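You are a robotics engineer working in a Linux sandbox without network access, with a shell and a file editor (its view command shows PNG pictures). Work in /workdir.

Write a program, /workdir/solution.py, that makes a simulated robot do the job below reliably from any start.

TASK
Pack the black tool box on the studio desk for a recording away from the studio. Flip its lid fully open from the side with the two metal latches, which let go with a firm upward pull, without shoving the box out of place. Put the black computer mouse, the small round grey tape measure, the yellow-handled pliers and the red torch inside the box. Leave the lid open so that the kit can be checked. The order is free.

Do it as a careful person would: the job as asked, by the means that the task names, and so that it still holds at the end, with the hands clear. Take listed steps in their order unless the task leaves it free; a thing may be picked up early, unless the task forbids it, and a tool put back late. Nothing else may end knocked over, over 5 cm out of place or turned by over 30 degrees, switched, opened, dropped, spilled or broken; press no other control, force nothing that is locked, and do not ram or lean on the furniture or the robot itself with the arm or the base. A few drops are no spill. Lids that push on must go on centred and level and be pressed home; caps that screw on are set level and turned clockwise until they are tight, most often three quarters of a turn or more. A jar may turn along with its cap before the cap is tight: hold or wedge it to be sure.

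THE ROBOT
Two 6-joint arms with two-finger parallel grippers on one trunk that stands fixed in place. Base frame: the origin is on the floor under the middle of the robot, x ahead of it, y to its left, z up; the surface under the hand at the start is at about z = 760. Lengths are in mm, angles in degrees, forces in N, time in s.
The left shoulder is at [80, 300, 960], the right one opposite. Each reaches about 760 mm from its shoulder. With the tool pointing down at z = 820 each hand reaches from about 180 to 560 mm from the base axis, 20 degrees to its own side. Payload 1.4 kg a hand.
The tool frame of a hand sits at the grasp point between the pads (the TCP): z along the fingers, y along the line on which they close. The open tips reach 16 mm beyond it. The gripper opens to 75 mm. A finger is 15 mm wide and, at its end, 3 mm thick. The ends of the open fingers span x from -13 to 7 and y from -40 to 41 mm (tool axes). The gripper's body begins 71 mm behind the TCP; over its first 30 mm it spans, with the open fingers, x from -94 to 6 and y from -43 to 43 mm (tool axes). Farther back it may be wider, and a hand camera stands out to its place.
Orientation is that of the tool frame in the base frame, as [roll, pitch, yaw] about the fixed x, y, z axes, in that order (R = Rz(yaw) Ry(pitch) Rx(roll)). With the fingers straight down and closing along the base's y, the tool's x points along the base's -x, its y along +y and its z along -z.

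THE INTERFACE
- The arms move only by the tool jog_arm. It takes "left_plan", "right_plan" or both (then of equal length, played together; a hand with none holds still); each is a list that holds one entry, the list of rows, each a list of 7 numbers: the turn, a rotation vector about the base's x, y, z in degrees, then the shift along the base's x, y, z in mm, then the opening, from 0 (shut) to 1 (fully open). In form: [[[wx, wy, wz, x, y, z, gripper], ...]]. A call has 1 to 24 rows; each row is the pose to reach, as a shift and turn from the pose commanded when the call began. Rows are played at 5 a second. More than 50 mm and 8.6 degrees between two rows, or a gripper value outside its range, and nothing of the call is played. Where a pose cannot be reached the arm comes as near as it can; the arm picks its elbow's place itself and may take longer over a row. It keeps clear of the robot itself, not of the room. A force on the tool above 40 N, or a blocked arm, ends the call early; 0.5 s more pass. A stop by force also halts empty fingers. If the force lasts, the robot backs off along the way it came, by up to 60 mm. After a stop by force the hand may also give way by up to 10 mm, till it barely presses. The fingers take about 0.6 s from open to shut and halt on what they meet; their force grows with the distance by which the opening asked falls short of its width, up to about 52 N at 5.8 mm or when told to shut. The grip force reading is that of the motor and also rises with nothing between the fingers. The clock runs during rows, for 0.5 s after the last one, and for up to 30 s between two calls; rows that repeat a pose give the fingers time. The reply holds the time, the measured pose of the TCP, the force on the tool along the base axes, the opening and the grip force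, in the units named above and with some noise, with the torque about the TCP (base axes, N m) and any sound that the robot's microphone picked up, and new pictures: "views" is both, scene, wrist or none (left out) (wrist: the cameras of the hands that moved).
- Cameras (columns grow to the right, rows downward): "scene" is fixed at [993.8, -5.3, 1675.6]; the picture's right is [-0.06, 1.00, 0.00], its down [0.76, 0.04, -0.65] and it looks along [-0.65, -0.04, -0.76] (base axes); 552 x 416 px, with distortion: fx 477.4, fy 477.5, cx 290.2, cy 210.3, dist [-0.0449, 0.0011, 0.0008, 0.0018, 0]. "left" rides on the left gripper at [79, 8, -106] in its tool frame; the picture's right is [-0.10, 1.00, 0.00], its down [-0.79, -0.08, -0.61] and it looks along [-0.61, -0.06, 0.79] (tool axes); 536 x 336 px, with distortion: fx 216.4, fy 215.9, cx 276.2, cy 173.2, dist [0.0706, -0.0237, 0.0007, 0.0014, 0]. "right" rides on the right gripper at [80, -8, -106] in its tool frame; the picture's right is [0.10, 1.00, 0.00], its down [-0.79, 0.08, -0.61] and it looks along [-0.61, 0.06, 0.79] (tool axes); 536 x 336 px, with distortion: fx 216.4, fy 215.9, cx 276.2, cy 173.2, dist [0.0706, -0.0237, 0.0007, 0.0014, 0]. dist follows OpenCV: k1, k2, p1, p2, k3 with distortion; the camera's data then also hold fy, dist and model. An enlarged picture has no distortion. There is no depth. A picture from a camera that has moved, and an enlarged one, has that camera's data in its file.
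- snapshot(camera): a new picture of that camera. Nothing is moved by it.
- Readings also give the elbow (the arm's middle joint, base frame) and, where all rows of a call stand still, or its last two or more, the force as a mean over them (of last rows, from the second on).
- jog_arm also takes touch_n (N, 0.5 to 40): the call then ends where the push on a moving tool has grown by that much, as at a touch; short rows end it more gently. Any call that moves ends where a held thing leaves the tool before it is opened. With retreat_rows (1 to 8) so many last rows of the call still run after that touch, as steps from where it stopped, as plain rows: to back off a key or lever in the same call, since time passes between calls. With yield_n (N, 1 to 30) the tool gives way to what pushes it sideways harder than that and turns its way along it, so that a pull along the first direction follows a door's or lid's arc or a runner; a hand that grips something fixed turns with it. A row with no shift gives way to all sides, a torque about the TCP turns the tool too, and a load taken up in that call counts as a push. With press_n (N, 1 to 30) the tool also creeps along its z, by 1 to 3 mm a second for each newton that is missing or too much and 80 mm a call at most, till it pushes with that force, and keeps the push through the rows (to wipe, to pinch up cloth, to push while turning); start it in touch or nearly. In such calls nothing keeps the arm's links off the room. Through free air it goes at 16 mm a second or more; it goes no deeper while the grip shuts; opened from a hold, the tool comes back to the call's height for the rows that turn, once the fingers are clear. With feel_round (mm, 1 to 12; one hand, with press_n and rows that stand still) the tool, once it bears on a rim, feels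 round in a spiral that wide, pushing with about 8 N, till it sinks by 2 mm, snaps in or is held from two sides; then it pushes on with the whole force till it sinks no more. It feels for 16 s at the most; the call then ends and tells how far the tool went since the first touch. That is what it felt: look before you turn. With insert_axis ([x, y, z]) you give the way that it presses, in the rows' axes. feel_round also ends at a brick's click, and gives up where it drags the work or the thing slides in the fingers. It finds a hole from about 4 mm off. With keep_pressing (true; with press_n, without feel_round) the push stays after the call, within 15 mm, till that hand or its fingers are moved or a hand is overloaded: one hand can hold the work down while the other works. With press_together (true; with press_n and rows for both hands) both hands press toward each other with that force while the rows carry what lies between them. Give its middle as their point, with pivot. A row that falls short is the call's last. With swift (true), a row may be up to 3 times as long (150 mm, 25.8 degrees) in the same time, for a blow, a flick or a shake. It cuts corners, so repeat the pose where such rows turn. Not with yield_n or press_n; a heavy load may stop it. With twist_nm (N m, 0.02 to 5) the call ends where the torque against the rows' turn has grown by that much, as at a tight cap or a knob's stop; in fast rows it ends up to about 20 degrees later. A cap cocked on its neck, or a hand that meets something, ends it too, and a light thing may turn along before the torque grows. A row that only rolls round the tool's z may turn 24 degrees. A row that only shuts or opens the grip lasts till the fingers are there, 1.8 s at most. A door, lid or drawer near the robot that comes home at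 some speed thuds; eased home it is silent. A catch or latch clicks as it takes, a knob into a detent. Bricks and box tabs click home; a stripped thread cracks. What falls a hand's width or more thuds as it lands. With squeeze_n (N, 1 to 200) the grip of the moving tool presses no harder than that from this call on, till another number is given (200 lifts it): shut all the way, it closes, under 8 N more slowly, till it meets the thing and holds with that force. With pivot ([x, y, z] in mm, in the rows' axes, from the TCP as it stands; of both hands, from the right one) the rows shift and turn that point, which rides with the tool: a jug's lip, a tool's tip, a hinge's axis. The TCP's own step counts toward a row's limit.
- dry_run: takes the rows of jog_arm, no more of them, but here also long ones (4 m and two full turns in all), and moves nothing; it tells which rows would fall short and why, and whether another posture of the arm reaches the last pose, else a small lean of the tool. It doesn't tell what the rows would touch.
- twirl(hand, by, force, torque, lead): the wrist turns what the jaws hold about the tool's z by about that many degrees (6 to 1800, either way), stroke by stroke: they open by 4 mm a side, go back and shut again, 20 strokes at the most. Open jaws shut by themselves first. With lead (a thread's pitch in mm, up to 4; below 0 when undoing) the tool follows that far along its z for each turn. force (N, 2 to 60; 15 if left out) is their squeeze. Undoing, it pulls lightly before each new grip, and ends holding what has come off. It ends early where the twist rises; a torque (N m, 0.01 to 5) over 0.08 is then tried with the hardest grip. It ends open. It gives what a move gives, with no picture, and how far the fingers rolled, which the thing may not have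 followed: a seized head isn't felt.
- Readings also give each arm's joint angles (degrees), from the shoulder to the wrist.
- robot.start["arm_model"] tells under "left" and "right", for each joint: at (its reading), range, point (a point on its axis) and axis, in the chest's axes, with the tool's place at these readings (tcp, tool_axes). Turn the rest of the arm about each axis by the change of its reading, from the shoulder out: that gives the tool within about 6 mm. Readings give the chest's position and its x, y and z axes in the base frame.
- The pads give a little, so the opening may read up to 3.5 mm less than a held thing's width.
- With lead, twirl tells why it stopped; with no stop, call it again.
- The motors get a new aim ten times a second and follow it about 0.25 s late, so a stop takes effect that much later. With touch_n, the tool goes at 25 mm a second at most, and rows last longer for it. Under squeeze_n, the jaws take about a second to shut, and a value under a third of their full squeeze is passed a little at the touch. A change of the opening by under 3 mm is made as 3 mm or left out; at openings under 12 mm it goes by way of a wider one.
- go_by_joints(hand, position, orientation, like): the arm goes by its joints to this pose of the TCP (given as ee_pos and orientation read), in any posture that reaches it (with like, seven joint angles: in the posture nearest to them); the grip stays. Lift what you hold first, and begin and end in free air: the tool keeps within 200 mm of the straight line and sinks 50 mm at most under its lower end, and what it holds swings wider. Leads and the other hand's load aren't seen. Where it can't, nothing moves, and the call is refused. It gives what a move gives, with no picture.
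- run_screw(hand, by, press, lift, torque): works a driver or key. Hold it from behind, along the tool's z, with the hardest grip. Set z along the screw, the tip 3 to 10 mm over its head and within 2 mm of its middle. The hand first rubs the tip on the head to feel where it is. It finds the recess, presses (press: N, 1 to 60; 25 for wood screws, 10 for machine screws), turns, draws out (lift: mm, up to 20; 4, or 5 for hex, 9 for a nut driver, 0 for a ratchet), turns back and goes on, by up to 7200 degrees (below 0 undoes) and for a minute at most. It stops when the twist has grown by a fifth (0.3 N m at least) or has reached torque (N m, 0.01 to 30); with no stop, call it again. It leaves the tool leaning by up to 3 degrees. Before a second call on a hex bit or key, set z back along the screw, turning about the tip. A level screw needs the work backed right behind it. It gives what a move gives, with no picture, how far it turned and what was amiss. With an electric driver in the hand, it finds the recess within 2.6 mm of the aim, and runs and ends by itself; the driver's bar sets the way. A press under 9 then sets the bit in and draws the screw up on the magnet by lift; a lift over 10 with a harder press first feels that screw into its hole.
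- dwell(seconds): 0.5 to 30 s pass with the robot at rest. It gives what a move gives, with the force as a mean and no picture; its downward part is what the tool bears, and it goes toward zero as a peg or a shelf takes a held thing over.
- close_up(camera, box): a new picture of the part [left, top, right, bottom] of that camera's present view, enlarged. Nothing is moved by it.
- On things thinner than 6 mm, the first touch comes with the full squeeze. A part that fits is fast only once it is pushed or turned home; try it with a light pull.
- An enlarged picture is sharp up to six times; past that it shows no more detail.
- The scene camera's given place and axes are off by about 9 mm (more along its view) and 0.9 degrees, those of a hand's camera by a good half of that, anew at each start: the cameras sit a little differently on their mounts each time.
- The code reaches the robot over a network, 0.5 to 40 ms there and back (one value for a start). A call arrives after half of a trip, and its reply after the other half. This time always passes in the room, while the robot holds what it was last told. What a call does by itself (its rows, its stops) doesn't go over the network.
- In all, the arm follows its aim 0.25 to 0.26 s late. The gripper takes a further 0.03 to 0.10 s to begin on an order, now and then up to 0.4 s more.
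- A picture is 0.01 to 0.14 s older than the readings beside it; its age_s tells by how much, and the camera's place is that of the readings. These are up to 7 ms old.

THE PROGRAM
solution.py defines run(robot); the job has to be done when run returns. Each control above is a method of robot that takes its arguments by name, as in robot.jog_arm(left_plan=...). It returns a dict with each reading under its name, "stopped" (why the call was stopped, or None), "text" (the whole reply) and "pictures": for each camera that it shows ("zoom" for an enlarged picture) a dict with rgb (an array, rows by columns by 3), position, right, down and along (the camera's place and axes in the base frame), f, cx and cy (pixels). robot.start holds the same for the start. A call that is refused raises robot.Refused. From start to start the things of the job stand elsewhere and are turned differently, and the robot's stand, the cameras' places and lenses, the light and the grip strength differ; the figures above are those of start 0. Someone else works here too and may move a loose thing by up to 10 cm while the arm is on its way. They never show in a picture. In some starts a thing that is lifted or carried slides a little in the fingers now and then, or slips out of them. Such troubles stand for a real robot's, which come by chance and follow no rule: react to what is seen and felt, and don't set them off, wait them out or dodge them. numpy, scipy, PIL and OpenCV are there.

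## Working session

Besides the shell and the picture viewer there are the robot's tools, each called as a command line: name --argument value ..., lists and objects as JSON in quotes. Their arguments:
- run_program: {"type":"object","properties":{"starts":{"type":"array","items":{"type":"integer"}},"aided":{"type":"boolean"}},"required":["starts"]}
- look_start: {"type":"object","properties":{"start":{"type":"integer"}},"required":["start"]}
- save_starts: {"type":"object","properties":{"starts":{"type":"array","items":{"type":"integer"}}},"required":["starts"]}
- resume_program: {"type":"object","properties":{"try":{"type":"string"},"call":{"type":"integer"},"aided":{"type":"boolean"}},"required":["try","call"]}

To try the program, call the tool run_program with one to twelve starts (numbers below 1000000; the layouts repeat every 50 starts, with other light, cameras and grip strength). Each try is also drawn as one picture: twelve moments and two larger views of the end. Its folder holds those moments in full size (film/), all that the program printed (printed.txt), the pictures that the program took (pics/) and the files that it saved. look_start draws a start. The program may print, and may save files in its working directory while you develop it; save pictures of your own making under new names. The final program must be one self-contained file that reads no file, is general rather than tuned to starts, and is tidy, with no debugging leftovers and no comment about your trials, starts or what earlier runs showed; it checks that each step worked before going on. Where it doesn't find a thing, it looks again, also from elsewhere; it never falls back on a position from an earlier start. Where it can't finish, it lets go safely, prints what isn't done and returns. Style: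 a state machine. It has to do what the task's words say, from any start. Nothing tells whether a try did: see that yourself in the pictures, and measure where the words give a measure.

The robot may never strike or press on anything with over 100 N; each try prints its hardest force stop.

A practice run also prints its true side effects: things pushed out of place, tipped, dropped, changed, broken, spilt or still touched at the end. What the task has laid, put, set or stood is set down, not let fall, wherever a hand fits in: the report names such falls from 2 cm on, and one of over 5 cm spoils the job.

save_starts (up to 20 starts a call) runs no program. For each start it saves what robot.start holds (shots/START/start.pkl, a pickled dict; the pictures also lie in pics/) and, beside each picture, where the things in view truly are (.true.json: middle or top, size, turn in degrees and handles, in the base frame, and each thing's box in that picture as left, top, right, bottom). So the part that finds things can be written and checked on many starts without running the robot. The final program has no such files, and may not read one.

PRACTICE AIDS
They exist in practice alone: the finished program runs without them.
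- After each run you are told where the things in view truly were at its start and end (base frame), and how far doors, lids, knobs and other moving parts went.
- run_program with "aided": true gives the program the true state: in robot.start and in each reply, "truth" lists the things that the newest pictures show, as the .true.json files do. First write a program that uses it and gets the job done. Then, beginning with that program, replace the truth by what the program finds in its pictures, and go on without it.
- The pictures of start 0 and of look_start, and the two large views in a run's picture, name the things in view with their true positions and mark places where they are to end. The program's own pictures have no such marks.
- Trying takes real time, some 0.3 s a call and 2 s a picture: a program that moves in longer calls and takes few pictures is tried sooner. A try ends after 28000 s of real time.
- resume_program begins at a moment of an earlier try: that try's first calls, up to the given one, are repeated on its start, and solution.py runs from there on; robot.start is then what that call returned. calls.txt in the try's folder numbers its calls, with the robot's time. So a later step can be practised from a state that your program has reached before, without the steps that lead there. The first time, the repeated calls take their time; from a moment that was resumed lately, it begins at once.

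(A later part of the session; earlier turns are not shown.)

```bash
cd /workdir; cat dev/p1_kin.py
```

```text
import copy
import functools
import itertools

import cv2
import numpy as np
from scipy.spatial.transform import Rotation

DESK = 760.0
OPEN = 75.0
UP = np.array([0.0, 0.0, 1.0])
SIDES = {"left": 1.0, "right": -1.0}
RANDOM = np.random.default_rng(1)


# ---------------------------------------------------------------- geometry

def unit(v):
    v = np.asarray(v, float)
    return v / np.maximum(np.linalg.norm(v, axis=-1, keepdims=True), 1e-9)


def turn(axis, degrees):
    """Rotation matrix (or a stack of them) about an axis."""
    vectors = np.multiply.outer(np.asarray(degrees, float), unit(axis))
    return Rotation.from_rotvec(vectors.reshape(-1, 3), degrees=True).as_matrix().reshape(vectors.shape[:-1] + (3, 3))


def rotvec(matrix):
    return Rotation.from_matrix(matrix).as_rotvec(degrees=True)


def rotmat(vector):
    return Rotation.from_rotvec(vector, degrees=True).as_matrix()


def wrap(degrees, period=360.0):
    return (degrees + period / 2) % period - period / 2


def about(axis, degrees):
    """Rotation matrices about the x (0), y (1) or z (2) axis."""
    angle = np.radians(np.asarray(degrees, float))
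    i, j = (axis + 1) % 3, (axis + 2) % 3
    matrix = np.zeros(angle.shape + (3, 3))
    matrix[..., axis, axis] = 1
    matrix[..., i, i] = matrix[..., j, j] = np.cos(angle)
    matrix[..., j, i], matrix[..., i, j] = np.sin(angle), -np.sin(angle)
    return matrix


def apply(matrix, vector):
    return (matrix @ np.asarray(vector, float)[..., None])[..., 0]


def tool_axes(yaw, tilt=0.0, lean=0.0):
    """Fingers down with the camera behind them, seen along `yaw`; `tilt` swings
    the fingers forward about the closing line, `lean` swings them sideways."""
    return about(2, yaw) @ about(0, lean) @ about(1, 180.0 - np.asarray(tilt))


def grid(*axes):
    return np.stack(np.meshgrid(*axes, indexing="ij"), -1).reshape(-1, len(axes)).astype(float)


def pose_of(frame, point, axes=np.eye(3)):
    """A point and axes given in a frame (origin, axes), in the base frame."""
    return frame[0] + apply(frame[1], point), frame[1] @ axes


def climb(score, points, spread, rounds=6, keep=8, children=200, low=-np.inf, high=np.inf):
    """Best point and score of a random search that narrows round the best of `points`."""
    values = score(points)
    for i in range(rounds):
        best = np.argsort(-values)[:keep]
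        noise = RANDOM.normal(size=(children, points.shape[1]))
        noise *= (RANDOM.uniform(size=noise.shape) < 0.7) * np.multiply(spread, 0.15 ** (i / rounds))
        new = np.clip(points[RANDOM.choice(best, children)] + noise, low, high)
        points, values = np.vstack([points[best], new]), np.append(values[best], score(new))
    return points[values.argmax()], values.max()


def search(score, low, high, count=2000, rounds=6):
    """Best point and score between two corners."""
    low, high = np.array(low, float), np.array(high, float)
    points = RANDOM.uniform(low, high, (count, len(low)))
    return climb(score, points, 0.12 * (high - low), rounds, max(count // 200, 8), max(count // 6, 200), low, high)


# -------------------------------------------------------------- kinematics
# Joints: base yaw, shoulder, elbow, wrist pitch, wrist yaw, roll (degrees).

Q_LOW = np.array([-120.0, -88.0, 2.0, -88.0, -88.0, -118.0])
Q_HIGH = np.array([120.0, 118.0, 175.0, 88.0, 88.0, 118.0])
SHOULDER, UPPER_ARM, FOREARM, WRIST, HAND, CRANK = 20.0, 264.0, 252.2, 74.0, 166.3, 44.0
FOREARM_BEND = np.arctan2(60.0, 245.0)


def arm_base(side):
    return np.array([60.0, 300.0 * SIDES[side], 960.0])


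def forward(side, q):
    """TCP, tool axes and the points (shoulder, elbow, forearm root, wrist, wrist centre, wrist motor)."""
    yaw, shoulder, elbow, pitch, swing, roll = np.moveaxis(np.radians(q), -1, 0)[..., None]
    out = np.concatenate([np.cos(yaw), np.sin(yaw), 0 * yaw], -1)
    across = np.cross(UP, out)

    def along(angle):
        return np.sin(angle) * out + np.cos(angle) * UP

    slope = shoulder + elbow + pitch
    p_shoulder = arm_base(side) + SHOULDER * out
    p_elbow = p_shoulder + UPPER_ARM * along(shoulder)
    p_wrist = p_elbow + FOREARM * along(shoulder + elbow - FOREARM_BEND)
    p_centre = p_wrist + WRIST * along(slope)
    z = np.cos(swing) * along(slope) + np.sin(swing) * across
    x0 = along(slope + np.pi / 2)
    x = np.cos(roll) * x0 + np.sin(roll) * np.cross(z, x0)
    p_root = p_elbow + 60 * along(shoulder + elbow - np.pi / 2)
    points = np.stack([p_shoulder, p_elbow, p_root, p_wrist, p_centre, p_centre - 84 * x0], -2)
    return p_centre + HAND * z + CRANK * x, np.stack([x, np.cross(z, x), z], -1), points


def inverse(side, p, axes, nearest=False):
    """Joint angles for a tool pose (or a stack of them); out of reach they are NaN, or the nearest."""
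    x, z = axes[..., 0], axes[..., 2]
    w = p - HAND * z - CRANK * x - arm_base(side)
    x, z = np.broadcast_to(x, w.shape), np.broadcast_to(z, w.shape)
    yaw = np.arctan2(w[..., 1], w[..., 0])
    out = np.stack([np.cos(yaw), np.sin(yaw), 0 * yaw], -1)
    swing = np.arcsin(np.clip((z * np.cross(UP, out)).sum(-1), -1, 1))
    slope = np.arctan2((z * out).sum(-1), z[..., 2]) % (2 * np.pi)
    r = (w * out).sum(-1) - WRIST * np.sin(slope) - SHOULDER
    h = w[..., 2] - WRIST * np.cos(slope)
    cosine = (r * r + h * h - UPPER_ARM ** 2 - FOREARM ** 2) / (2 * UPPER_ARM * FOREARM)
    bend = np.arccos(np.clip(cosine, -1, 1) if nearest else np.where(abs(cosine) <= 1, cosine, np.nan))
    shoulder = np.arctan2(r, h) - np.arctan2(FOREARM * np.sin(bend), UPPER_ARM + FOREARM * np.cos(bend))
    elbow = bend + FOREARM_BEND
    x0 = np.cos(slope)[..., None] * out - np.sin(slope)[..., None] * UP
    roll = np.arctan2((x * np.cross(z, x0)).sum(-1), (x * x0).sum(-1))
    return np.degrees(np.stack([yaw, shoulder, elbow, slope - shoulder - elbow, swing, roll], -1))


def joint_room(q):
    """Degrees left to the nearest joint limit or to the stretched elbow."""
    room = np.minimum(q - Q_LOW, Q_HIGH - q).min(-1)
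    return np.nan_to_num(np.minimum(room, (q[..., 2] - 25.0) / 2), nan=-99.0)


# -------------------------------------------------------------- collisions

class Solid:
    """A box with rounded edges; with zero half sizes also a capsule or a ball."""

    def __init__(self, centre, half=(0, 0, 0), axes=np.eye(3), radius=0.0):
        self.centre, self.half = np.asarray(centre, float), np.asarray(half, float)
        self.axes, self.radius = axes, radius

    def distance(self, points):
        d = abs((points - self.centre) @ self.axes) - self.half
        outside = np.maximum(d, 0)
        return np.sqrt((outside * outside).sum(-1)) + np.minimum(d.max(-1), 0) - self.radius

    def hides(self, eye, points):
        start, ray = (eye - self.centre) @ self.axes, (points - eye) @ self.axes + 1e-9
        a, b = (-self.half - self.radius - start) / ray, (self.half + self.radius - start) / ray
        return np.maximum(np.minimum(a, b).max(-1), 0) < np.minimum(np.maximum(a, b).min(-1), 1)


class Balls:
    """Several balls as one obstacle."""

    def __init__(self, centres, radii):
        self.centres, self.radii = centres, radii

    def distance(self, points):
        squares = (points * points).sum(-1)[..., None] - 2 * points @ self.centres.T + (self.centres ** 2).sum(-1)
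        return (np.sqrt(np.maximum(squares, 0)) - self.radii).min(-1)


DESK_TOP = Solid([700, 0, DESK - 100], [1500, 1500, 100])
CHEST = Solid([50, 0, 835], [128, 445, 40])
MAST = Solid([0, 0, 1300], [0, 0, 450], radius=40)


def hand_balls(opening):
    """Balls (x, y, z, radius) in the tool frame that cover fingers, body and camera."""
    finger = [(2, 12, 4), (-6, 12, 4), (1, -2, 5), (-16, -2, 5), (-1, -20, 7), (-30, -20, 7),
              (-3, -42, 10), (-27, -42, 10), (-51, -42, 10), (-6, -68, 13), (-44, -68, 13), (-82, -68, 13)]
    balls = [(x, s * (opening / 2 + r - 2), z, r) for x, z, r in finger for s in (-1, 1)]
    balls += [(x, y, -86, 18) for x in (-12, -76) for y in (-27, 0, 27)]
    balls += [(-44, 0, -120, 33), (2, 0, -126, 9), (26, 0, -123, 9), (52, 0, -120, 9), (84, 0, -113, 22)]
    return np.array(balls, float)


ARM_MIX = np.array([(1 - t, t, 0, 0, 0, 0) for t in (0.4, 0.6, 0.8, 1.0)]
                   + [(0, 0, 1 - t, t, 0, 0) for t in np.linspace(0, 1, 8)]
                   + [(0, 0, 0, 0.5, 0.5, 0), (0, 0, 0, 0, 1, 0), (0, 0, 0, 0, 0.45, 0.55), (0, 0, 0, 0, 0, 1)])
ARM_RADII = np.array([40] * 4 + [36] * 7 + [42, 36, 35, 39, 39], float)


def arm_balls(side, q, hand):
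    """Centres (..., n, 3) and radii (n) of balls over the whole arm; `hand` are those in the tool frame."""
    tcp, axes, points = forward(side, q)
    centres = [tcp[..., None, :] + hand[:, :3] @ np.swapaxes(axes, -1, -2), ARM_MIX @ points]
    return np.concatenate(centres, -2), np.concatenate([hand[:, 3], ARM_RADII])


def clearance(side, q, hand, solids):
    """Smallest gap in mm between the arm and the solids, for each posture."""
    centres, radii = arm_balls(side, np.nan_to_num(q), hand)
    gaps = [(solid.distance(centres) - radii).min(-1) for solid in solids]
    return np.where(np.isnan(q).any(-1), -99.0, np.min(gaps, 0))


Q_WEIGHT = np.array([1.0, 1.0, 0.8, 0.6, 0.5, 0.3])


def joint_line(a, b, step=2.0):
    count = int(np.linalg.norm((b - a) * Q_WEIGHT) / step) + 1
    return a + (b - a) * np.linspace(0, 1, count + 1)[:, None]


def find_path(start, goal, is_free, rounds=1200):
    """Corners of a free path in joint space (two random trees, then short cuts), or None."""
    def passable(a, b):
        return is_free(joint_line(a, b)).all()

    if passable(start, goal):
        return [start, goal]
    trees = [([start], [None]), ([goal], [None])]

    def grow(tree, target):
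        nodes, parents = tree
        near = int(np.argmin(np.linalg.norm((np.array(nodes) - target) * Q_WEIGHT, axis=1)))
        line = joint_line(nodes[near], target)
        free = np.append(is_free(line), False)
        reach = int(np.argmin(free)) - 1
        if reach > 0:
            nodes.append(line[reach] if reach == len(line) - 1 else line[(reach + 1) * 2 // 3])
            parents.append(near)
        return reach > 0, reach == len(line) - 1

    def branch(tree):
        nodes, parents = tree
        index, out = len(nodes) - 1, []
        while index is not None:
            out.append(nodes[index])
            index = parents[index]
        return out

    for i in range(rounds):
        middle = start + (goal - start) * RANDOM.uniform()
        spread = np.array([15, 25, 25, 30, 20, 20]) * (0.5 + min(i / 150, 1.5))
        target = np.clip(middle + RANDOM.normal(size=6) * spread, Q_LOW + 5, Q_HIGH - 5)
        first, second = trees[i % 2], trees[1 - i % 2]
        if grow(first, target)[0] and grow(second, first[0][-1])[1]:
            break
    else:
        return None
    path = branch(trees[0])[::-1] + branch(trees[1])[1:]
    for _ in range(40):
        i, j = sorted(RANDOM.choice(len(path) - 1, 2))
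        a = path[i] + (path[i + 1] - path[i]) * RANDOM.uniform()
        b = path[j] + (path[j + 1] - path[j]) * RANDOM.uniform()
        if i < j and passable(a, b):
            path = path[:i + 1] + [a, b] + path[j + 1:]
    return path
```

```bash
cd /workdir; cat dev/p3_arm.py dev/p4_box.py dev/p6_job.py
```

```text
# -------------------------------------------------------------------- arms

class Failed(Exception):
    """A step did not work; the state machine decides what follows."""


def jog(orders, **options):
    """Play equally long lists of poses on one or both arms; False after a stop."""
    arms = list(orders)
    rows, last = [], [arm.aim for arm in arms]
    for poses in zip(*orders.values()):
        steps = [(new[0] - old[0], rotvec(new[1] @ old[1].T)) for new, old in zip(poses, last)]
        parts = int(max(max(np.linalg.norm(shift) / 48, np.linalg.norm(swing) / 8.4) for shift, swing in steps)) + 1
        rows += [[(old[0] + shift * t, rotmat(swing * t) @ old[1]) for old, (shift, swing) in zip(last, steps)]
                 for t in np.arange(1, parts + 1) / parts]
        last = poses
    if len(arms) == 1 and arms[0].squeeze:
        options["squeeze_n"] = arms[0].squeeze
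    for i in range(0, len(rows), 24):
        parts = dict(zip(arms, zip(*rows[i:i + 24])))
        plans = {arm.side + "_plan": [np.round([[*rotvec(axes @ arm.aim[1].T), *(tcp - arm.aim[0]), arm.opening / OPEN]
                                                for tcp, axes in part], 4).tolist()] for arm, part in parts.items()}
        reply = arms[0].robot.jog_arm(**plans, **options)
        for arm, part in parts.items():
            arm.reply, arm.aim = reply, part[-1]
            if reply["stopped"]:
                arm.aim, arm.goal, arm.trim = reading_pose(reply, arm.side), arm.q, np.zeros(6)
        if reply["stopped"]:
            return False
    return True


class Arm:
    """One arm, moved in true joint angles: the readings plus the calibration."""

    FRICTION = np.array([0.12, 0.3, 0.25, 0.22, 0.27, 0.25])
    STIFFNESS = np.array([90.0, 90.0, 90.0, 12.0, 12.0, 12.0])

    def __init__(self, robot, side):
        self.robot, self.side = robot, side
        self.reply = robot.start
        self.calibration = Calibration()
        self.aim = reading_pose(self.reply, side)
        self.goal = self.q
        self.heading, self.trim = np.zeros(6), np.zeros(6)
        self.opening, self.squeeze = OPEN, None
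        self.load, self.weight = np.zeros((0, 4)), 0.0

    @property
    def q(self):
        return inverse(self.side, *reading_pose(self.reply, self.side), nearest=True) + self.calibration.values[:6]

    @property
    def pose(self):
        return forward(self.side, self.q)[:2]

    @property
    def miss(self):
        return self.pose[0] - forward(self.side, self.goal)[0]

    @property
    def width(self):
        return self.reply[self.side + "_gripper_width"]

    @property
    def balls(self):
        return np.vstack([hand_balls(max(self.opening, self.width)), self.load])

    def give(self, q, force, torque=(0, 0, 0)):
        """Degrees by which the order must lead each joint for the TCP to exert a force and a torque."""
        tcp, axes, _ = forward(self.side, q + np.vstack([np.zeros(6), np.degrees(0.001) * np.eye(6)]))
        effort = (tcp[1:] - tcp[0]) @ force + 1000 * np.radians(rotvec(axes[1:] @ axes[0].T)) @ torque
        return np.degrees(effort / self.STIFFNESS)

    def order(self, q, *effort):
        """The pose to ask for to get to a posture, ahead of friction and load."""
        self.heading = np.clip(self.heading + (q - self.goal) / 0.15, -1, 1)
        self.goal = q
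        lead = self.trim + self.FRICTION * self.heading + self.give(q, *(effort or [self.weight * UP]))
        return forward(self.side, np.clip(q + lead - self.calibration.values[:6], Q_LOW - 1.5, Q_HIGH + 1.5))[:2]

    def play(self, postures, **options):
        return jog({self: [self.order(q) for q in postures]}, **options)

    def follow(self, line, step, **options):
        """Move along a dense line of postures, by about `step` mm a row."""
        tcp = forward(self.side, line)[0]
        length = np.maximum(np.linalg.norm(np.diff(tcp, axis=0), axis=1), 5.2 * np.linalg.norm(np.diff(line, axis=0), axis=1))
        run = np.r_[0, np.cumsum(length / np.broadcast_to(step, len(line))[1:] + 1e-9)]
        stops = np.linspace(0, run[-1], int(run[-1]) + 2)[1:]
        return self.play(np.stack([np.interp(stops, run, column) for column in line.T], 1), **options)

    def straight(self, tcp, axes=None, step=10.0, **options):
        start, start_axes, _ = forward(self.side, self.goal)
        t = np.linspace(0, 1, 25)[:, None]
        swing = np.zeros(3) if axes is None else rotvec(axes @ start_axes.T)
        line = inverse(self.side, start + (tcp - start) * t, rotmat(swing * t) @ start_axes, nearest=True)
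        return self.follow(np.clip(line, Q_LOW - 1, Q_HIGH + 1), step, **options)

    def settle(self, tolerance=1.5):
        """In free air, work off what sag and friction leave between the goal and the readings."""
        for _ in range(4):
            if np.linalg.norm(self.miss) < tolerance:
                break
            error = self.goal - self.q
            heading = np.where(abs(error) > 0.12, np.sign(error), self.heading)
            self.trim = np.clip(self.trim + np.where(heading * self.heading > 0, 0.8, 0.4) * error, -5, 5)
            self.heading = heading
            self.play([self.goal])

    def grip(self, opening, squeeze=None):
        self.opening, self.squeeze = float(np.clip(opening, 0, OPEN)), squeeze or self.squeeze
        jog({self: [self.aim] * 3})

    def look(self):
        view = View(self.side, {**self.reply, "pictures": self.robot.snapshot(camera=self.side)["pictures"]})
        view.position, view.axes = self.calibration.camera(view, self.calibration.values)
        return view

    def solids(self, q=None):
        """The arm as an obstacle to the other one."""
        hand = np.vstack([[(-5, 0, -5, 34), (-25, 0, -40, 52), (-44, 0, -95, 62), (65, 0, -113, 42)], self.load])
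        return [Balls(*arm_balls(self.side, self.q if q is None else q, hand))]

    def route(self, goal, solids, margin=35.0):
        """A line of postures round the solids, closer to them only near a tight start or goal."""
        start, balls = self.goal, self.balls
        ends = np.array([start, goal])
        tight = clearance(self.side, ends, balls, solids) - 2

        def is_free(q):
            away = np.linalg.norm((q[:, None] - ends) * Q_WEIGHT, axis=-1)
            needed = np.minimum(wanted, (tight + 0.03 * wanted * np.maximum(away - 2, 0)).min(1))
            return (clearance(self.side, q, balls, solids) > needed) & (joint_room(q) > min(0, joint_room(ends).min() - 1))

        for wanted in (margin, margin / 2, margin / 5):
            path = find_path(start, goal, is_free)
            if path:
                return np.vstack([joint_line(a, b, 0.5) for a, b in zip(path, path[1:])])
        raise Failed("no free path for the %s arm" % self.side)

    def travel(self, goal, solids, margin=35.0):
        line = self.route(goal, solids, margin)
        self.trim = np.zeros(6)
        return self.follow(line, np.clip(clearance(self.side, line, self.balls, solids) * 0.8, 8, 40))


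# ----------------------------------------------------------------- the box

class Box:
    """The tool box: its place (x, y, yaw) and its lid's angle."""

    HINGE = np.array([0.0, 106.0, 124.0])
    BAR_HEIGHT, LID_TOP, FLOOR, WIDE_OPEN = 191.0, 177.0, 4.0, 105.0
    INSIDE = np.array([190.0, 94.0])

    def __init__(self, place, angle=0.0):
        self.place, self.angle = np.array(place, float), angle

    @property
    def frame(self):
        return np.append(self.place[:2], DESK), about(2, self.place[2])

    def lid_frame(self, angle):
        """The frame in which the lid, at any angle, keeps the coordinates it has when shut."""
        hinge, axes = pose_of(self.frame, self.HINGE, about(0, -np.asarray(angle, float)))
        return hinge - apply(axes, self.HINGE), axes

    @staticmethod
    def block(frame, centre, half, radius=0.0):
        return Solid(pose_of(frame, centre)[0], np.subtract(half, radius), frame[1], radius)

    def body(self):
        return [self.block(self.frame, (0, 0, 62), (199, 105, 62), 2)]

    def walls(self):
        return [self.block(self.frame, centre, half) for s in (-1, 1)
                for centre, half in (((0, 100 * s, 62), (199, 5, 62)), ((195 * s, 0, 62), (4, 105, 62)))]

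    def lid(self, angle):
        return [self.block(self.lid_frame(angle), (0, 0, 150), (199, 105, 27), 10)]

    def bar(self, angle):
        return [self.block(self.lid_frame(angle), (0, 0, 187), (88, 12, 11), 6)]

    def skirt(self, angle):
        return [self.block(self.lid_frame(angle), (0, -102, 150), (199, 3, 27))]

    def solids(self, hollow=False):
        return (self.walls() if hollow else self.body()) + self.lid(self.angle) + self.bar(self.angle)


def room_and_gap(side, q, hand, solids, enough=25.0):
    """How comfortable postures are, in mm: the lesser of their joint room and their clearance."""
    value = np.minimum(3 * joint_room(q), enough)
    reached = value > 0
    if reached.any():
        value[reached] = np.minimum(value[reached], clearance(side, q[reached], hand, solids))
    return np.where(reached, value, value - 60)


class Lift:
    """A way for one hand to hold the carry bar and raise the lid to an angle."""

    LOW, HIGH = (-1, -45, -45, -48, -25), (1, 50, 45, 48, 25)

    def __init__(self, box, side, angle, solids):
        self.box, self.side, self.angle, self.solids = box, side, angle, solids
        self.choice, self.value = search(self.score, self.LOW, self.HIGH, 1500, 5)

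    def poses(self, angle, back=0.0, choices=None):
        flip, tilt, first_lean, last_lean, along = (self.choice if choices is None else choices).T
        lean = first_lean + (last_lean - first_lean) * np.asarray(angle) / self.angle
        axes = about(0, lean) @ tool_axes(180 * (flip > 0), tilt)
        tips = hand_balls(24)[:8]
        lowest = ((axes @ tips[:, :3].T)[..., 2, :] - tips[:, 3]).min(-1)
        rise = np.maximum(self.box.LID_TOP + 1 - lowest - self.box.BAR_HEIGHT, 0) / -axes[..., 2, 2]
        point = np.multiply.outer(along, (1, 0, 0)) + self.box.BAR_HEIGHT * UP - axes[..., 2] * (rise + back)[..., None]
        return pose_of(self.box.lid_frame(angle), point, axes)

    def posture(self, angle, back=0.0, choices=None):
        return inverse(self.side, *self.poses(angle, back, choices))

    def score(self, choices):
        hand, values = hand_balls(45)[12:], []
        steps = [(angle, 0) for angle in np.linspace(0, self.angle, int(self.angle / 20) + 2)] + [(0, 30), (self.angle, 30)]
        for angle, back in steps:
            solids = self.solids + self.box.body() + self.box.lid(angle)
            values.append(room_and_gap(self.side, self.posture(angle, back, choices), hand, solids, 18) + (back > 0) * 6)
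        _, tilt, first_lean, last_lean, along = abs(choices.T)
        strain = (tilt / 25) ** 2 + (first_lean / 18) ** 2 + (last_lean / 22) ** 2 + (along / 15) ** 2
        return np.min(values, 0) - strain - ((choices[:, 2] - choices[:, 3]) / 30) ** 2


class Push:
    """A way for the shut fingers of the other hand to get under the raised lid and push it over."""

    LOW, HIGH = (-60, -140, -60, -60, -35, -20, -180), (60, 140, 60, 60, 20, 40, 180)
    LAST = 88.0

    def __init__(self, box, side, gap, solids, holder):
        self.box, self.side, self.gap, self.solids, self.holder = box, side, gap, solids, holder
        self.first = gap / 2
        self.choice, self.value = search(self.score, self.LOW, self.HIGH, 4000, 7)

    def poses(self, angle, back=0.0, choices=None):
        choices = self.choice if choices is None else choices
        share = ((np.asarray(angle) - self.first) / (self.LAST - self.first))[..., None]
        along, heading, rise = np.moveaxis(choices[..., 0:6:2] * (1 - share) + choices[..., 1:6:2] * share, -1, 0)
        depth = np.interp(angle, (30, 75), (0, 46)) + 0 * along
        tip = pose_of(self.box.lid_frame(angle), np.stack([along, 0 * along - 68 + depth / 5, 124 + depth], -1))[0]
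        axes = tool_axes(self.box.place[2] + 90 + heading, 90 + rise) @ about(2, choices[..., 6])
        return tip - axes[..., 2] * (16 + back), axes

    def posture(self, angle, back=0.0, choices=None):
        return inverse(self.side, *self.poses(angle, back, choices))

    def score(self, choices):
        hand, box, values = hand_balls(0), self.box, []
        fixed = self.solids + box.body()
        for back in (0, 35, 70):
            solids = fixed + self.holder + box.lid(self.gap) + (box.lid(0) if back == 70 else [])
            values.append(room_and_gap(self.side, self.posture(self.first, back, choices), hand, solids))
        values.append(room_and_gap(self.side, self.posture(self.gap, 0, choices), hand, fixed + self.holder))
        for angle in np.linspace(self.gap, self.LAST, 6):
            q = self.posture(angle, 0, choices)
            values.append(room_and_gap(self.side, q, hand[18:], fixed + box.lid(angle)) + 8)
            if angle > 55:
                values.append(room_and_gap(self.side, q, hand[:18], box.skirt(angle)) + 8)
        return np.min(values, 0) - 0.04 * abs(choices[:, 2:4]).sum(1) - 0.01 * abs(choices[:, :2]).sum(1)


class Knock:
    """A way for the shut fingers of the other hand to knock on the lid beside its hinge."""

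    LOW, HIGH = (-150, -110, -10, -45), (150, 110, 65, 45)
    HEIGHT = 70.0

    def __init__(self, box, side, solids):
        self.box, self.side, self.solids = box, side, solids
        self.choice, self.value = search(self.score, self.LOW, self.HIGH, 2500, 6)

    def poses(self, height, choices=None):
        along, heading, tilt, lean = (self.choice if choices is None else choices).T
        tip = pose_of(self.box.frame, np.stack([along, 0 * along + 84, 0 * along + self.box.LID_TOP + height], -1))[0]
        axes = tool_axes(heading, tilt, lean)
        return tip - 16 * axes[..., 2], axes

    def posture(self, height, choices=None):
        return inverse(self.side, *self.poses(height, choices))

    def score(self, choices):
        hand, box = hand_balls(0)[12:], self.box.lid(0) + self.box.bar(0)
        values = [room_and_gap(self.side, self.posture(height, choices), hand, self.solids + box) for height in (0, self.HEIGHT)]
        slant = np.degrees(np.arccos(-self.poses(0, choices)[1][:, 2, 2]))
        return np.min(values, 0) - (choices[:, 0] / 50) ** 2 - (slant / 20) ** 2


# ----------------------------------------------------------------- the job

SURVEY = np.array([[-25, 30, 70, 75, 40, 75], [-40, 10, 95, 65, 35, 110], [-35, -5, 110, 80, 35, 100],
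                   [50, 20, 70, 80, -5, 60], [30, 30, 35, 80, 30, 100], [40, -40, 115, 65, 10, 40],
                   [-20, -40, 95, 75, 20, -75], [45, 5, 105, 45, -35, -95], [55, 10, 95, 60, -40, -110],
                   [30, 30, 65, 75, -30, -65]], float)
PARK = np.array([-30, -10, 90, 75, 0, 0], float)
FIXED = [DESK_TOP, CHEST, MAST]
UNSEEN = Solid([700, 0, DESK], [520, 900, 215])
LOW_THINGS = Solid([700, 0, DESK], [520, 900, 68])


def own(side, q):
    """A posture of the right arm, mirrored for the left one."""
    return q * np.array([-SIDES[side], 1, 1, 1, -SIDES[side], -SIDES[side]])


class Job:
    def __init__(self, robot):
        self.robot = robot
        self.arms = [Arm(robot, side) for side in SIDES]
        self.views, self.bystanders, self.box = [], [], None

    def other(self, arm):
        return self.arms[arm is self.arms[0]]

    def around(self, arm):
        """Everything that an arm keeps clear of on its way."""
        return FIXED + [LOW_THINGS] + self.bystanders + self.box.solids() + self.other(arm).solids()

    def park(self, arm):
        arm.opening = OPEN
        arm.travel(own(arm.side, PARK), self.around(arm))

    def survey(self):
        high = FIXED + [UNSEEN]
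        for arm in self.arms:
            self.views.append(View(arm.side, self.robot.start))
            tcp = arm.pose[0]
            arm.straight(np.append(tcp[:2], max(tcp[2], DESK + 235)), step=30)
            arm.travel(own(arm.side, PARK), high)
        for arm in self.arms:
            for q in SURVEY:
                arm.travel(own(arm.side, q), high + self.other(arm).solids(), 20)
                self.views.append(arm.look())
            arm.travel(own(arm.side, PARK), high + self.other(arm).solids(), 20)
        calibrate(self.views, {arm.side: arm.calibration for arm in self.arms})
        for arm in self.arms:
            arm.goal = arm.goal + arm.calibration.values[:6]
        place = BOX_LOOK.locate(self.views, (330, -250), (760, 350), tries=3)[0][0]
        both = place + np.array([[0, 0, 0], [0, 0, 180]])
        self.box = Box(both[agreement(LATCH_EDGES, "grey", 0.6, self.views, *frames(both)).argmax()])
        for look, height, radius in ((CUP_LOOK, 95, 45), (BOTTLE_LOOK, 215, 36)):
            for place, score in look.locate(self.views, (200, -700), (800, 700), self.box.solids()):
                if score > 0.38:
                    self.bystanders.append(Solid([*place[:2], DESK], (0, 0, height - 0.6 * radius), radius=radius))
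        return "open_lid"

    def plan_lid(self):
        solids = FIXED + [LOW_THINGS] + self.bystanders
        parked = {arm: solids + self.other(arm).solids() for arm in self.arms}
        plans = [(Lift(self.box, arm.side, 103, parked[arm]), None) for arm in self.arms]
        for gap in (20, 14, 9):
            if max(lift.value for lift, _ in plans) > 10:
                break
            for arm in self.arms:
                lift = Lift(self.box, arm.side, gap, solids)
                if lift.value > -10:
                    holder = arm.solids(lift.posture(0)) + arm.solids(lift.posture(gap))
                    push = Push(self.box, self.other(arm).side, gap, solids, holder)
                    lift.value = min(lift.value, push.value + 6)
                    plans.append((lift, push))
        return max(plans, key=lambda plan: plan[0].value)

    def unlatch(self, arm, lift):
        """Pull straight up, harder and harder, till the bar rises."""
        tcp, axes = arm.pose
        for pull in np.arange(6, 32, 2):
            rise = arm.pose[0][2] - tcp[2]
            if rise > 12:
                return
            held = inverse(arm.side, tcp + rise * UP, axes, nearest=True)
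            arm.trim += 0.6 * (held - arm.q)
            arm.play([held] * 2, force=lambda q: pull * UP)
        raise Failed("the latches hold")

    def open_lid(self):
        lift, push = self.plan_lid()
        print(lift.side, lift.angle, lift.choice, lift.value, push and (push.choice, push.value))
        arm = self.arms[lift.side == "right"]
        helper = self.other(arm)
        if push:
            helper.opening = 0.0
            helper.travel(push.posture(push.first, 70), self.around(helper))
            helper.settle()
        arm.opening = 45.0
        arm.travel(lift.posture(0, 30), self.around(arm))
        arm.settle()
        arm.straight(*lift.poses(0), step=6)
        arm.grip(0, 40)
        across = self.box.frame[1][:, 1]
        self.box.place[:2] += (arm.miss @ across) * across[:2]
        self.unlatch(arm, lift)
        arm.trim, arm.squeeze = np.zeros(6), 14
        angles = np.linspace(min(8, lift.angle), lift.angle, int(lift.angle / 3.5))
        line = lift.posture(angles)

        def carry(q):
            angle = angles[np.linalg.norm(line - q, axis=1).argmin()]
            return LID_WEIGHT * np.cos(np.radians(angle + 16)) * self.box.lid_frame(angle / 2 + 10)[1][:, 2]

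        arm.play(line, force=carry)
        if push:
            helper.straight(*push.poses(push.first), step=10)
            helper.play(push.posture(np.linspace(push.first, push.gap, 4)), force=lambda q: LID_WEIGHT / 3 * UP)
        arm.opening = 45.0
        arm.play([arm.goal] * 2)
        arm.straight(*lift.poses(lift.angle, 30))
        self.box.angle = lift.angle
        self.park(arm)
        if push:
            helper.play(push.posture(np.arange(push.gap, push.LAST, 2.5)), force=lambda q: LID_WEIGHT / 4 * UP)
            helper.straight(*push.poses(push.LAST, 50))
            self.box.angle = Box.WIDE_OPEN
            self.park(helper)
        return "done"


LID_WEIGHT = 6.0


def run(robot):
    job, state = Job(robot), "survey"
    while state != "done":
        state = getattr(job, state)()
```

```bash
cd /workdir; cat shots/0/pics/000_scene.true.json | head -c 2500; echo; ls runs; cat dev/x6.py dev/tail_log.py dev/tail_res.py dev/mkstate.py dev/build.sh dev/mont.py
```

```text
{"time_s": 0.0, "things": [{"name": "tool box lid", "centre": [534.0, 66.0, 927.0], "handles": [[432.0, 36.0, 890.0]], "moves": "turns", "axis": [-0.28, 0.96, 0.0], "pivot": [637.0, 96.0, 884.0], "now": -0.0, "shut_open": [0.0, 105.0], "box": [221, 212, 461, 362]}, {"name": "computer mouse", "centre": [584.0, -266.0, 779.0], "size": [63.0, 112.0, 38.0], "yaw": -1.0, "tilt": 0, "foot_top_z": [760.0, 798.0], "box": [137, 311, 194, 343]}, {"name": "tool box", "centre": [535.0, 66.0, 821.0], "size": [400.0, 208.0, 123.0], "yaw": -74.0, "tilt": 0, "foot_top_z": [760.0, 883.0], "box": [239, 312, 454, 382]}, {"name": "tape measure", "centre": [300.0, 187.0, 793.0], "size": [72.0, 32.0, 67.0], "yaw": 109.0, "tilt": 1, "foot_top_z": [760.0, 827.0], "box": [367, 206, 398, 220]}, {"name": "pliers",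 "centre": [448.0, -245.0, 768.0], "size": [173.0, 40.0, 16.0], "yaw": 3.0, "tilt": 1, "foot_top_z": [758.0, 777.0], "handles": [[408.0, -239.0, 767.0]], "box": [181, 241, 196, 309]}, {"name": "torch", "centre": [264.0, -170.0, 782.0], "size": [167.0, 44.0, 44.0], "yaw": -65.0, "tilt": 0, "foot_top_z": [760.0, 804.0], "handles": [[254.0, -149.0, 778.0]], "box": [197, 192, 266, 224]}, {"name": "tumbler", "centre": [540.0, -460.0, 806.0], "size": [80.0, 78.0, 92.0], "yaw": -90.0, "tilt": 0, "foot_top_z": [760.0, 852.0], "box": [45, 268, 98, 322]}, {"name": "notepad", "centre": [430.0, 480.0, 764.0], "size": [210.0, 297.0, 8.0], "yaw": -90.0, "tilt": 0, "foot_top_z": [760.0, 768.0], "box": [459, 223, 585, 348]}, {"name": "mug", "centre": [570.0, -580.0, 807.0], "size": [116.0, 78.0, 95.0], "yaw": -30.0, "tilt": 0, "foot_top_z": [760.0, 855.0], "handles": [[616.0, -607.0, 815.0]], "box": [-3, 270, 47, 329]}, {"name": "controller stop key", "centre": [720.0, -302.0, 794.0], "handles": [[720.0, -302.0, 798.0]], "moves": "slides", "axis": [0.0, 0.0, -1.0], "now": -0.0, "shut_open": [0.0, 3.0], "box": [121, 386, 137, 398]}, {"name": "controller play key", "centre": [720.0, -268.0, 794.0], "handles": [[720.0, -268.0, 798.0]], "moves": "slides", "axis": [0.0, 0.0, -1.0], "now": -0.0, "shut_open": [0.0, 3.0], "box": [140, 387, 154, 399]}, {"name": "controller undo key", "centre": [720.0, -336.0, 794.0], "handles": [[720.0, -336.0, 798.0]], "moves": "slides", "axis": [0.0, 0.0, -1.0], "now": -0.0, "shut_open": [0.0, 3.0], "box": [103, 385, 118, 397]}, {"name": "controller record key", "centre": [720.0, -234.0, 794.0], "handles": [[720.0, -234.0, 798.0]], "moves": "slides", "axis": [0.0
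002_start1
005_start21
006_start40
007_start40
008_start40
009_start47
010_start40
011_start40
012_start40
013_start40
014_start40
015_start1
015_start10
015_start22
015_start3
016_start22
017_start2
017_start7
018_start15
018_start16
019_start15
020_start15
021_start15
022_start15
023_start15
024_start15
024_start19
024_start23
024_start32
024_start33
024_start34
024_start38
024_start65

def _run(robot):
    R = robot; job = Job(robot); T = R.T['tool box']; box = job.box = Box([*T['centre'][:2], T['yaw']]); B = box.frame[1]
    solids = FIXED + [LOW_THINGS]
    for arm in job.arms:
        arm.straight(np.append(arm.pose[0][:2], max(arm.pose[0][2], DESK + 235)), step=30); job.park(arm)
    Lift.LOW, Lift.HIGH = (-1, -45, -20, -48, -1), (1, 50, 20, 48, 1)
    lift = max((Lift(box, s, 10, solids) for s in SIDES), key=lambda l: l.value)
    a = job.arms[lift.side == 'right']; h = job.other(a)
    a.travel(lift.posture(0, 45), job.around(a)); a.settle()
    a.straight(*lift.poses(0, 5), step=8); a.grip(30); a.straight(*lift.poses(0, -12), step=8); a.grip(0, 200)
    a.trim[:] = 0; jog({a: [a.order(a.q)] * 2})
    tcp, axes = a.pose; R.watch = True; out = []
    def state():
        L = R.T['tool box lid']; return L['now'], L['pivot'][2] - 885, L['handles'][0][2] - 891
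    for f in (7, 10, *range(11, 27)):
        rise = a.pose[0][2] - tcp[2]
        held = inverse(a.side, tcp + rise * UP, axes, nearest=True)
        a.trim += 0.5 * (held - a.q)
        if not jog({a: [a.order(held, f * UP, -0.2 * B[:, 0])] * 2}): return
        s = state(); out.append(f'{f}:{s[1]:.0f}/{s[2]:.0f}')
        if s[0] > 1 or min(s[1:]) > 3: break
    print('w', a.width, *out[-5:], 'lid', s[0], 'rise', round(a.pose[0][2] - tcp[2]))
    if s[0] > 1: return
    R.watch = False
    other = solids + a.solids()
    def poses(c, back):
        x, heading, dip, roll = c.T
        axes = tool_axes(box.place[2] - 90 + heading, 90 - dip) @ about(2, roll)
        tip = pose_of(box.frame, np.stack([x, 0 * x + 104 + back, 0 * x + 115], -1))[0]
        return tip - 16 * axes[..., 2], axes
    def score(c):
        v = [room_and_gap(h.side, inverse(h.side, *poses(c, b)), hand_balls(0)[12:], other + box.solids()) for b in (0, 70)]
        return np.min(v, 0) - (c[:, 0] / 30) ** 2 - (c[:, 1] / 20) ** 2 - (c[:, 2] / 20) ** 2
    c, v = search(score, (-120, -60, -10, -180), (120, 60, 60, 180))
    h.opening = 0.; h.travel(inverse(h.side, *poses(c, 70)), job.around(h)); h.settle(); R.watch = True
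    for backs in ((47, 23, 0, -20), (40, 10, -20), (22, -25), (0, -30), (-30, -30), (-50, -30), (-75, -30)):
        pp = [h.order(inverse(h.side, *poses(c, b))) for b in (*backs, 40, 70, 70)]
        plan = [[*rotvec(ax @ h.aim[1].T), *(p - h.aim[0]), 0] for p, ax in pp]
        a.reply = h.reply = R.jog_arm(**{h.side + '_plan': [np.round(plan, 3).tolist()]}, swift=True); h.aim = pp[-1]
        s = state()
        if a.reply['stopped'] or s[0] > 1: break
    print('tap', c, backs, s)


# ---- dev only
import pickle, time, traceback
np.set_printoptions(precision=1, suppress=True, linewidth=220)
class Logged:
    def __init__(s, r): s.r = r; s.start = r.start; s.Refused = r.Refused; s.log = []; s.T = {t['name']: t for t in r.start.get('truth', [])}; s.n = 0; s.watch = False; s.marks = []
    def __getattr__(s, name):
        def f(**kw):
            if s.watch and name == 'jog_arm': kw = dict(kw, views='scene')
            r = getattr(s.r, name)(**kw); s.n += 1
            s.log.append((name, kw, {k: ({c: p for c, p in v.items() if c != 'scene'} if k == 'pictures' else v) for k, v in dict(r).items()}))
            s.T.update({t['name']: t for t in r.get('truth', [])})
            if r.get('stopped'): print('  call', s.n, 'STOP', r['stopped'])
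            for l in r.get('text', '').split('\n'):
                if 'sound' in l or 'hear' in l: print('  call', s.n, l)
            return r
        return f
    def save(s): pickle.dump((dict(s.start), s.log), open('log.pkl', 'wb'))
_run = run
def run(robot):
    robot = Logged(robot)
    try: _run(robot)
    except Exception: traceback.print_exc()
    finally: robot.save()

def restore(robot):
    job = Job(robot); job.box = Box(STATE['place'])
    for a in job.arms:
        a.calibration.values, a.calibration.shift = map(np.array, STATE['cal'][a.side])
        a.aim = tuple(map(np.array, STATE['aim'][a.side])); a.opening = STATE['op'][a.side]; a.goal = a.q
    return job
def tell(job, *arms, tag=''):
    R = job.robot; B = job.box.frame[1]; L, T = R.T['tool box lid'], R.T['tool box']
    if not hasattr(job, 'T0'): job.T0 = T
    print(R.n, tag, *[f"{a.side[0]} {(a.pose[0] - job.box.frame[0]) @ B} F{np.array(a.reply[a.side + '_force']) @ B} w{a.width}" for a in arms], 'lid', L['now'], 'z', int(L['pivot'][2]) - 885, int(L['handles'][0][2]) - 891, 'box', ((np.array(T['centre']) - job.T0['centre']) @ B)[:2], T['yaw'] - job.T0['yaw'])
def _run(robot):
    experiment(restore(robot))
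# usage: mkstate.py RUN CALL  -> dev/state.py (numbers for tail_res.py)
exec(open('/workdir/dev/data.py').read())
run,call=sys.argv[1],int(sys.argv[2])
st,log=pickle.load(open('/workdir/runs/'+run+'/log.pkl','rb'))
aim={s:reading_pose(st,s) for s in SIDES}; op={s:75. for s in SIDES}
for n,kw,r in log[:call]:
    if n!='jog_arm': continue
    for s in SIDES:
        if s+'_plan' in kw:
            row=np.array(kw[s+'_plan'][0][-1]); op[s]=row[6]*75
            aim[s]=reading_pose(r,s) if r['stopped'] else (aim[s][0]+row[3:6],rotmat(row[:3])@aim[s][1])
c=pickle.load(open('/workdir/runs/'+run+'/cal.pkl','rb'))[1]
place=[float(x) for x in re.search(r'box \[(.*?)\]',open('/workdir/runs/'+run+'/printed.txt').read()).group(1).split()]
open('/workdir/dev/state.py','w').write('\nSTATE=%r\n'%dict(aim={s:(a[0].tolist(),a[1].tolist()) for s,a in aim.items()},op={s:float(o) for s,o in op.items()},cal={s:(v[0].tolist(),v[1].tolist()) for s,v in c.items()},place=place))
#!/bin/sh
# usage: build.sh [dev tails...]
cd /workdir/dev; cat p1_kin.py p2_eye.py p2b_cal.py p2c_find.py p3_arm.py p4_box.py $(ls p5_*.py 2>/dev/null) p6_job.py "$@" > ../solution.py
import sys,cv2,numpy as np,os
def mont(files,out,cols=3,gamma=0.6,scale=1.0,label=True):
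    ims=[]
    for f in files:
        i=cv2.imread(f) if isinstance(f,str) else f
        i=(255*(i/255.)**gamma).astype(np.uint8)
        if scale!=1: i=cv2.resize(i,None,fx=scale,fy=scale,interpolation=cv2.INTER_AREA if scale<1 else cv2.INTER_CUBIC)
        if isinstance(f,str) and label: cv2.putText(i,os.path.basename(f)[:-4],(3,14),0,0.5,(0,255,255),1)
        ims.append(i)
    h=max(i.shape[0] for i in ims); w=max(i.shape[1] for i in ims)
    rows=(len(ims)+cols-1)//cols
    M=np.zeros((rows*h,cols*w,3),np.uint8)
    for k,i in enumerate(ims): M[k//cols*h:k//cols*h+i.shape[0],k%cols*w:k%cols*w+i.shape[1]]=i
    cv2.imwrite(out,M)
if __name__=='__main__':
    import argparse
    a=argparse.ArgumentParser(); a.add_argument('f',nargs='+'); a.add_argument('-c',type=int,default=3); a.add_argument('-g',type=float,default=.6); a.add_argument('-s',type=float,default=1); a.add_argument('-o',default='/workdir/view/v.png')
    a=a.parse_args(); mont(a.f,a.o,a.c,a.g,a.s)
```

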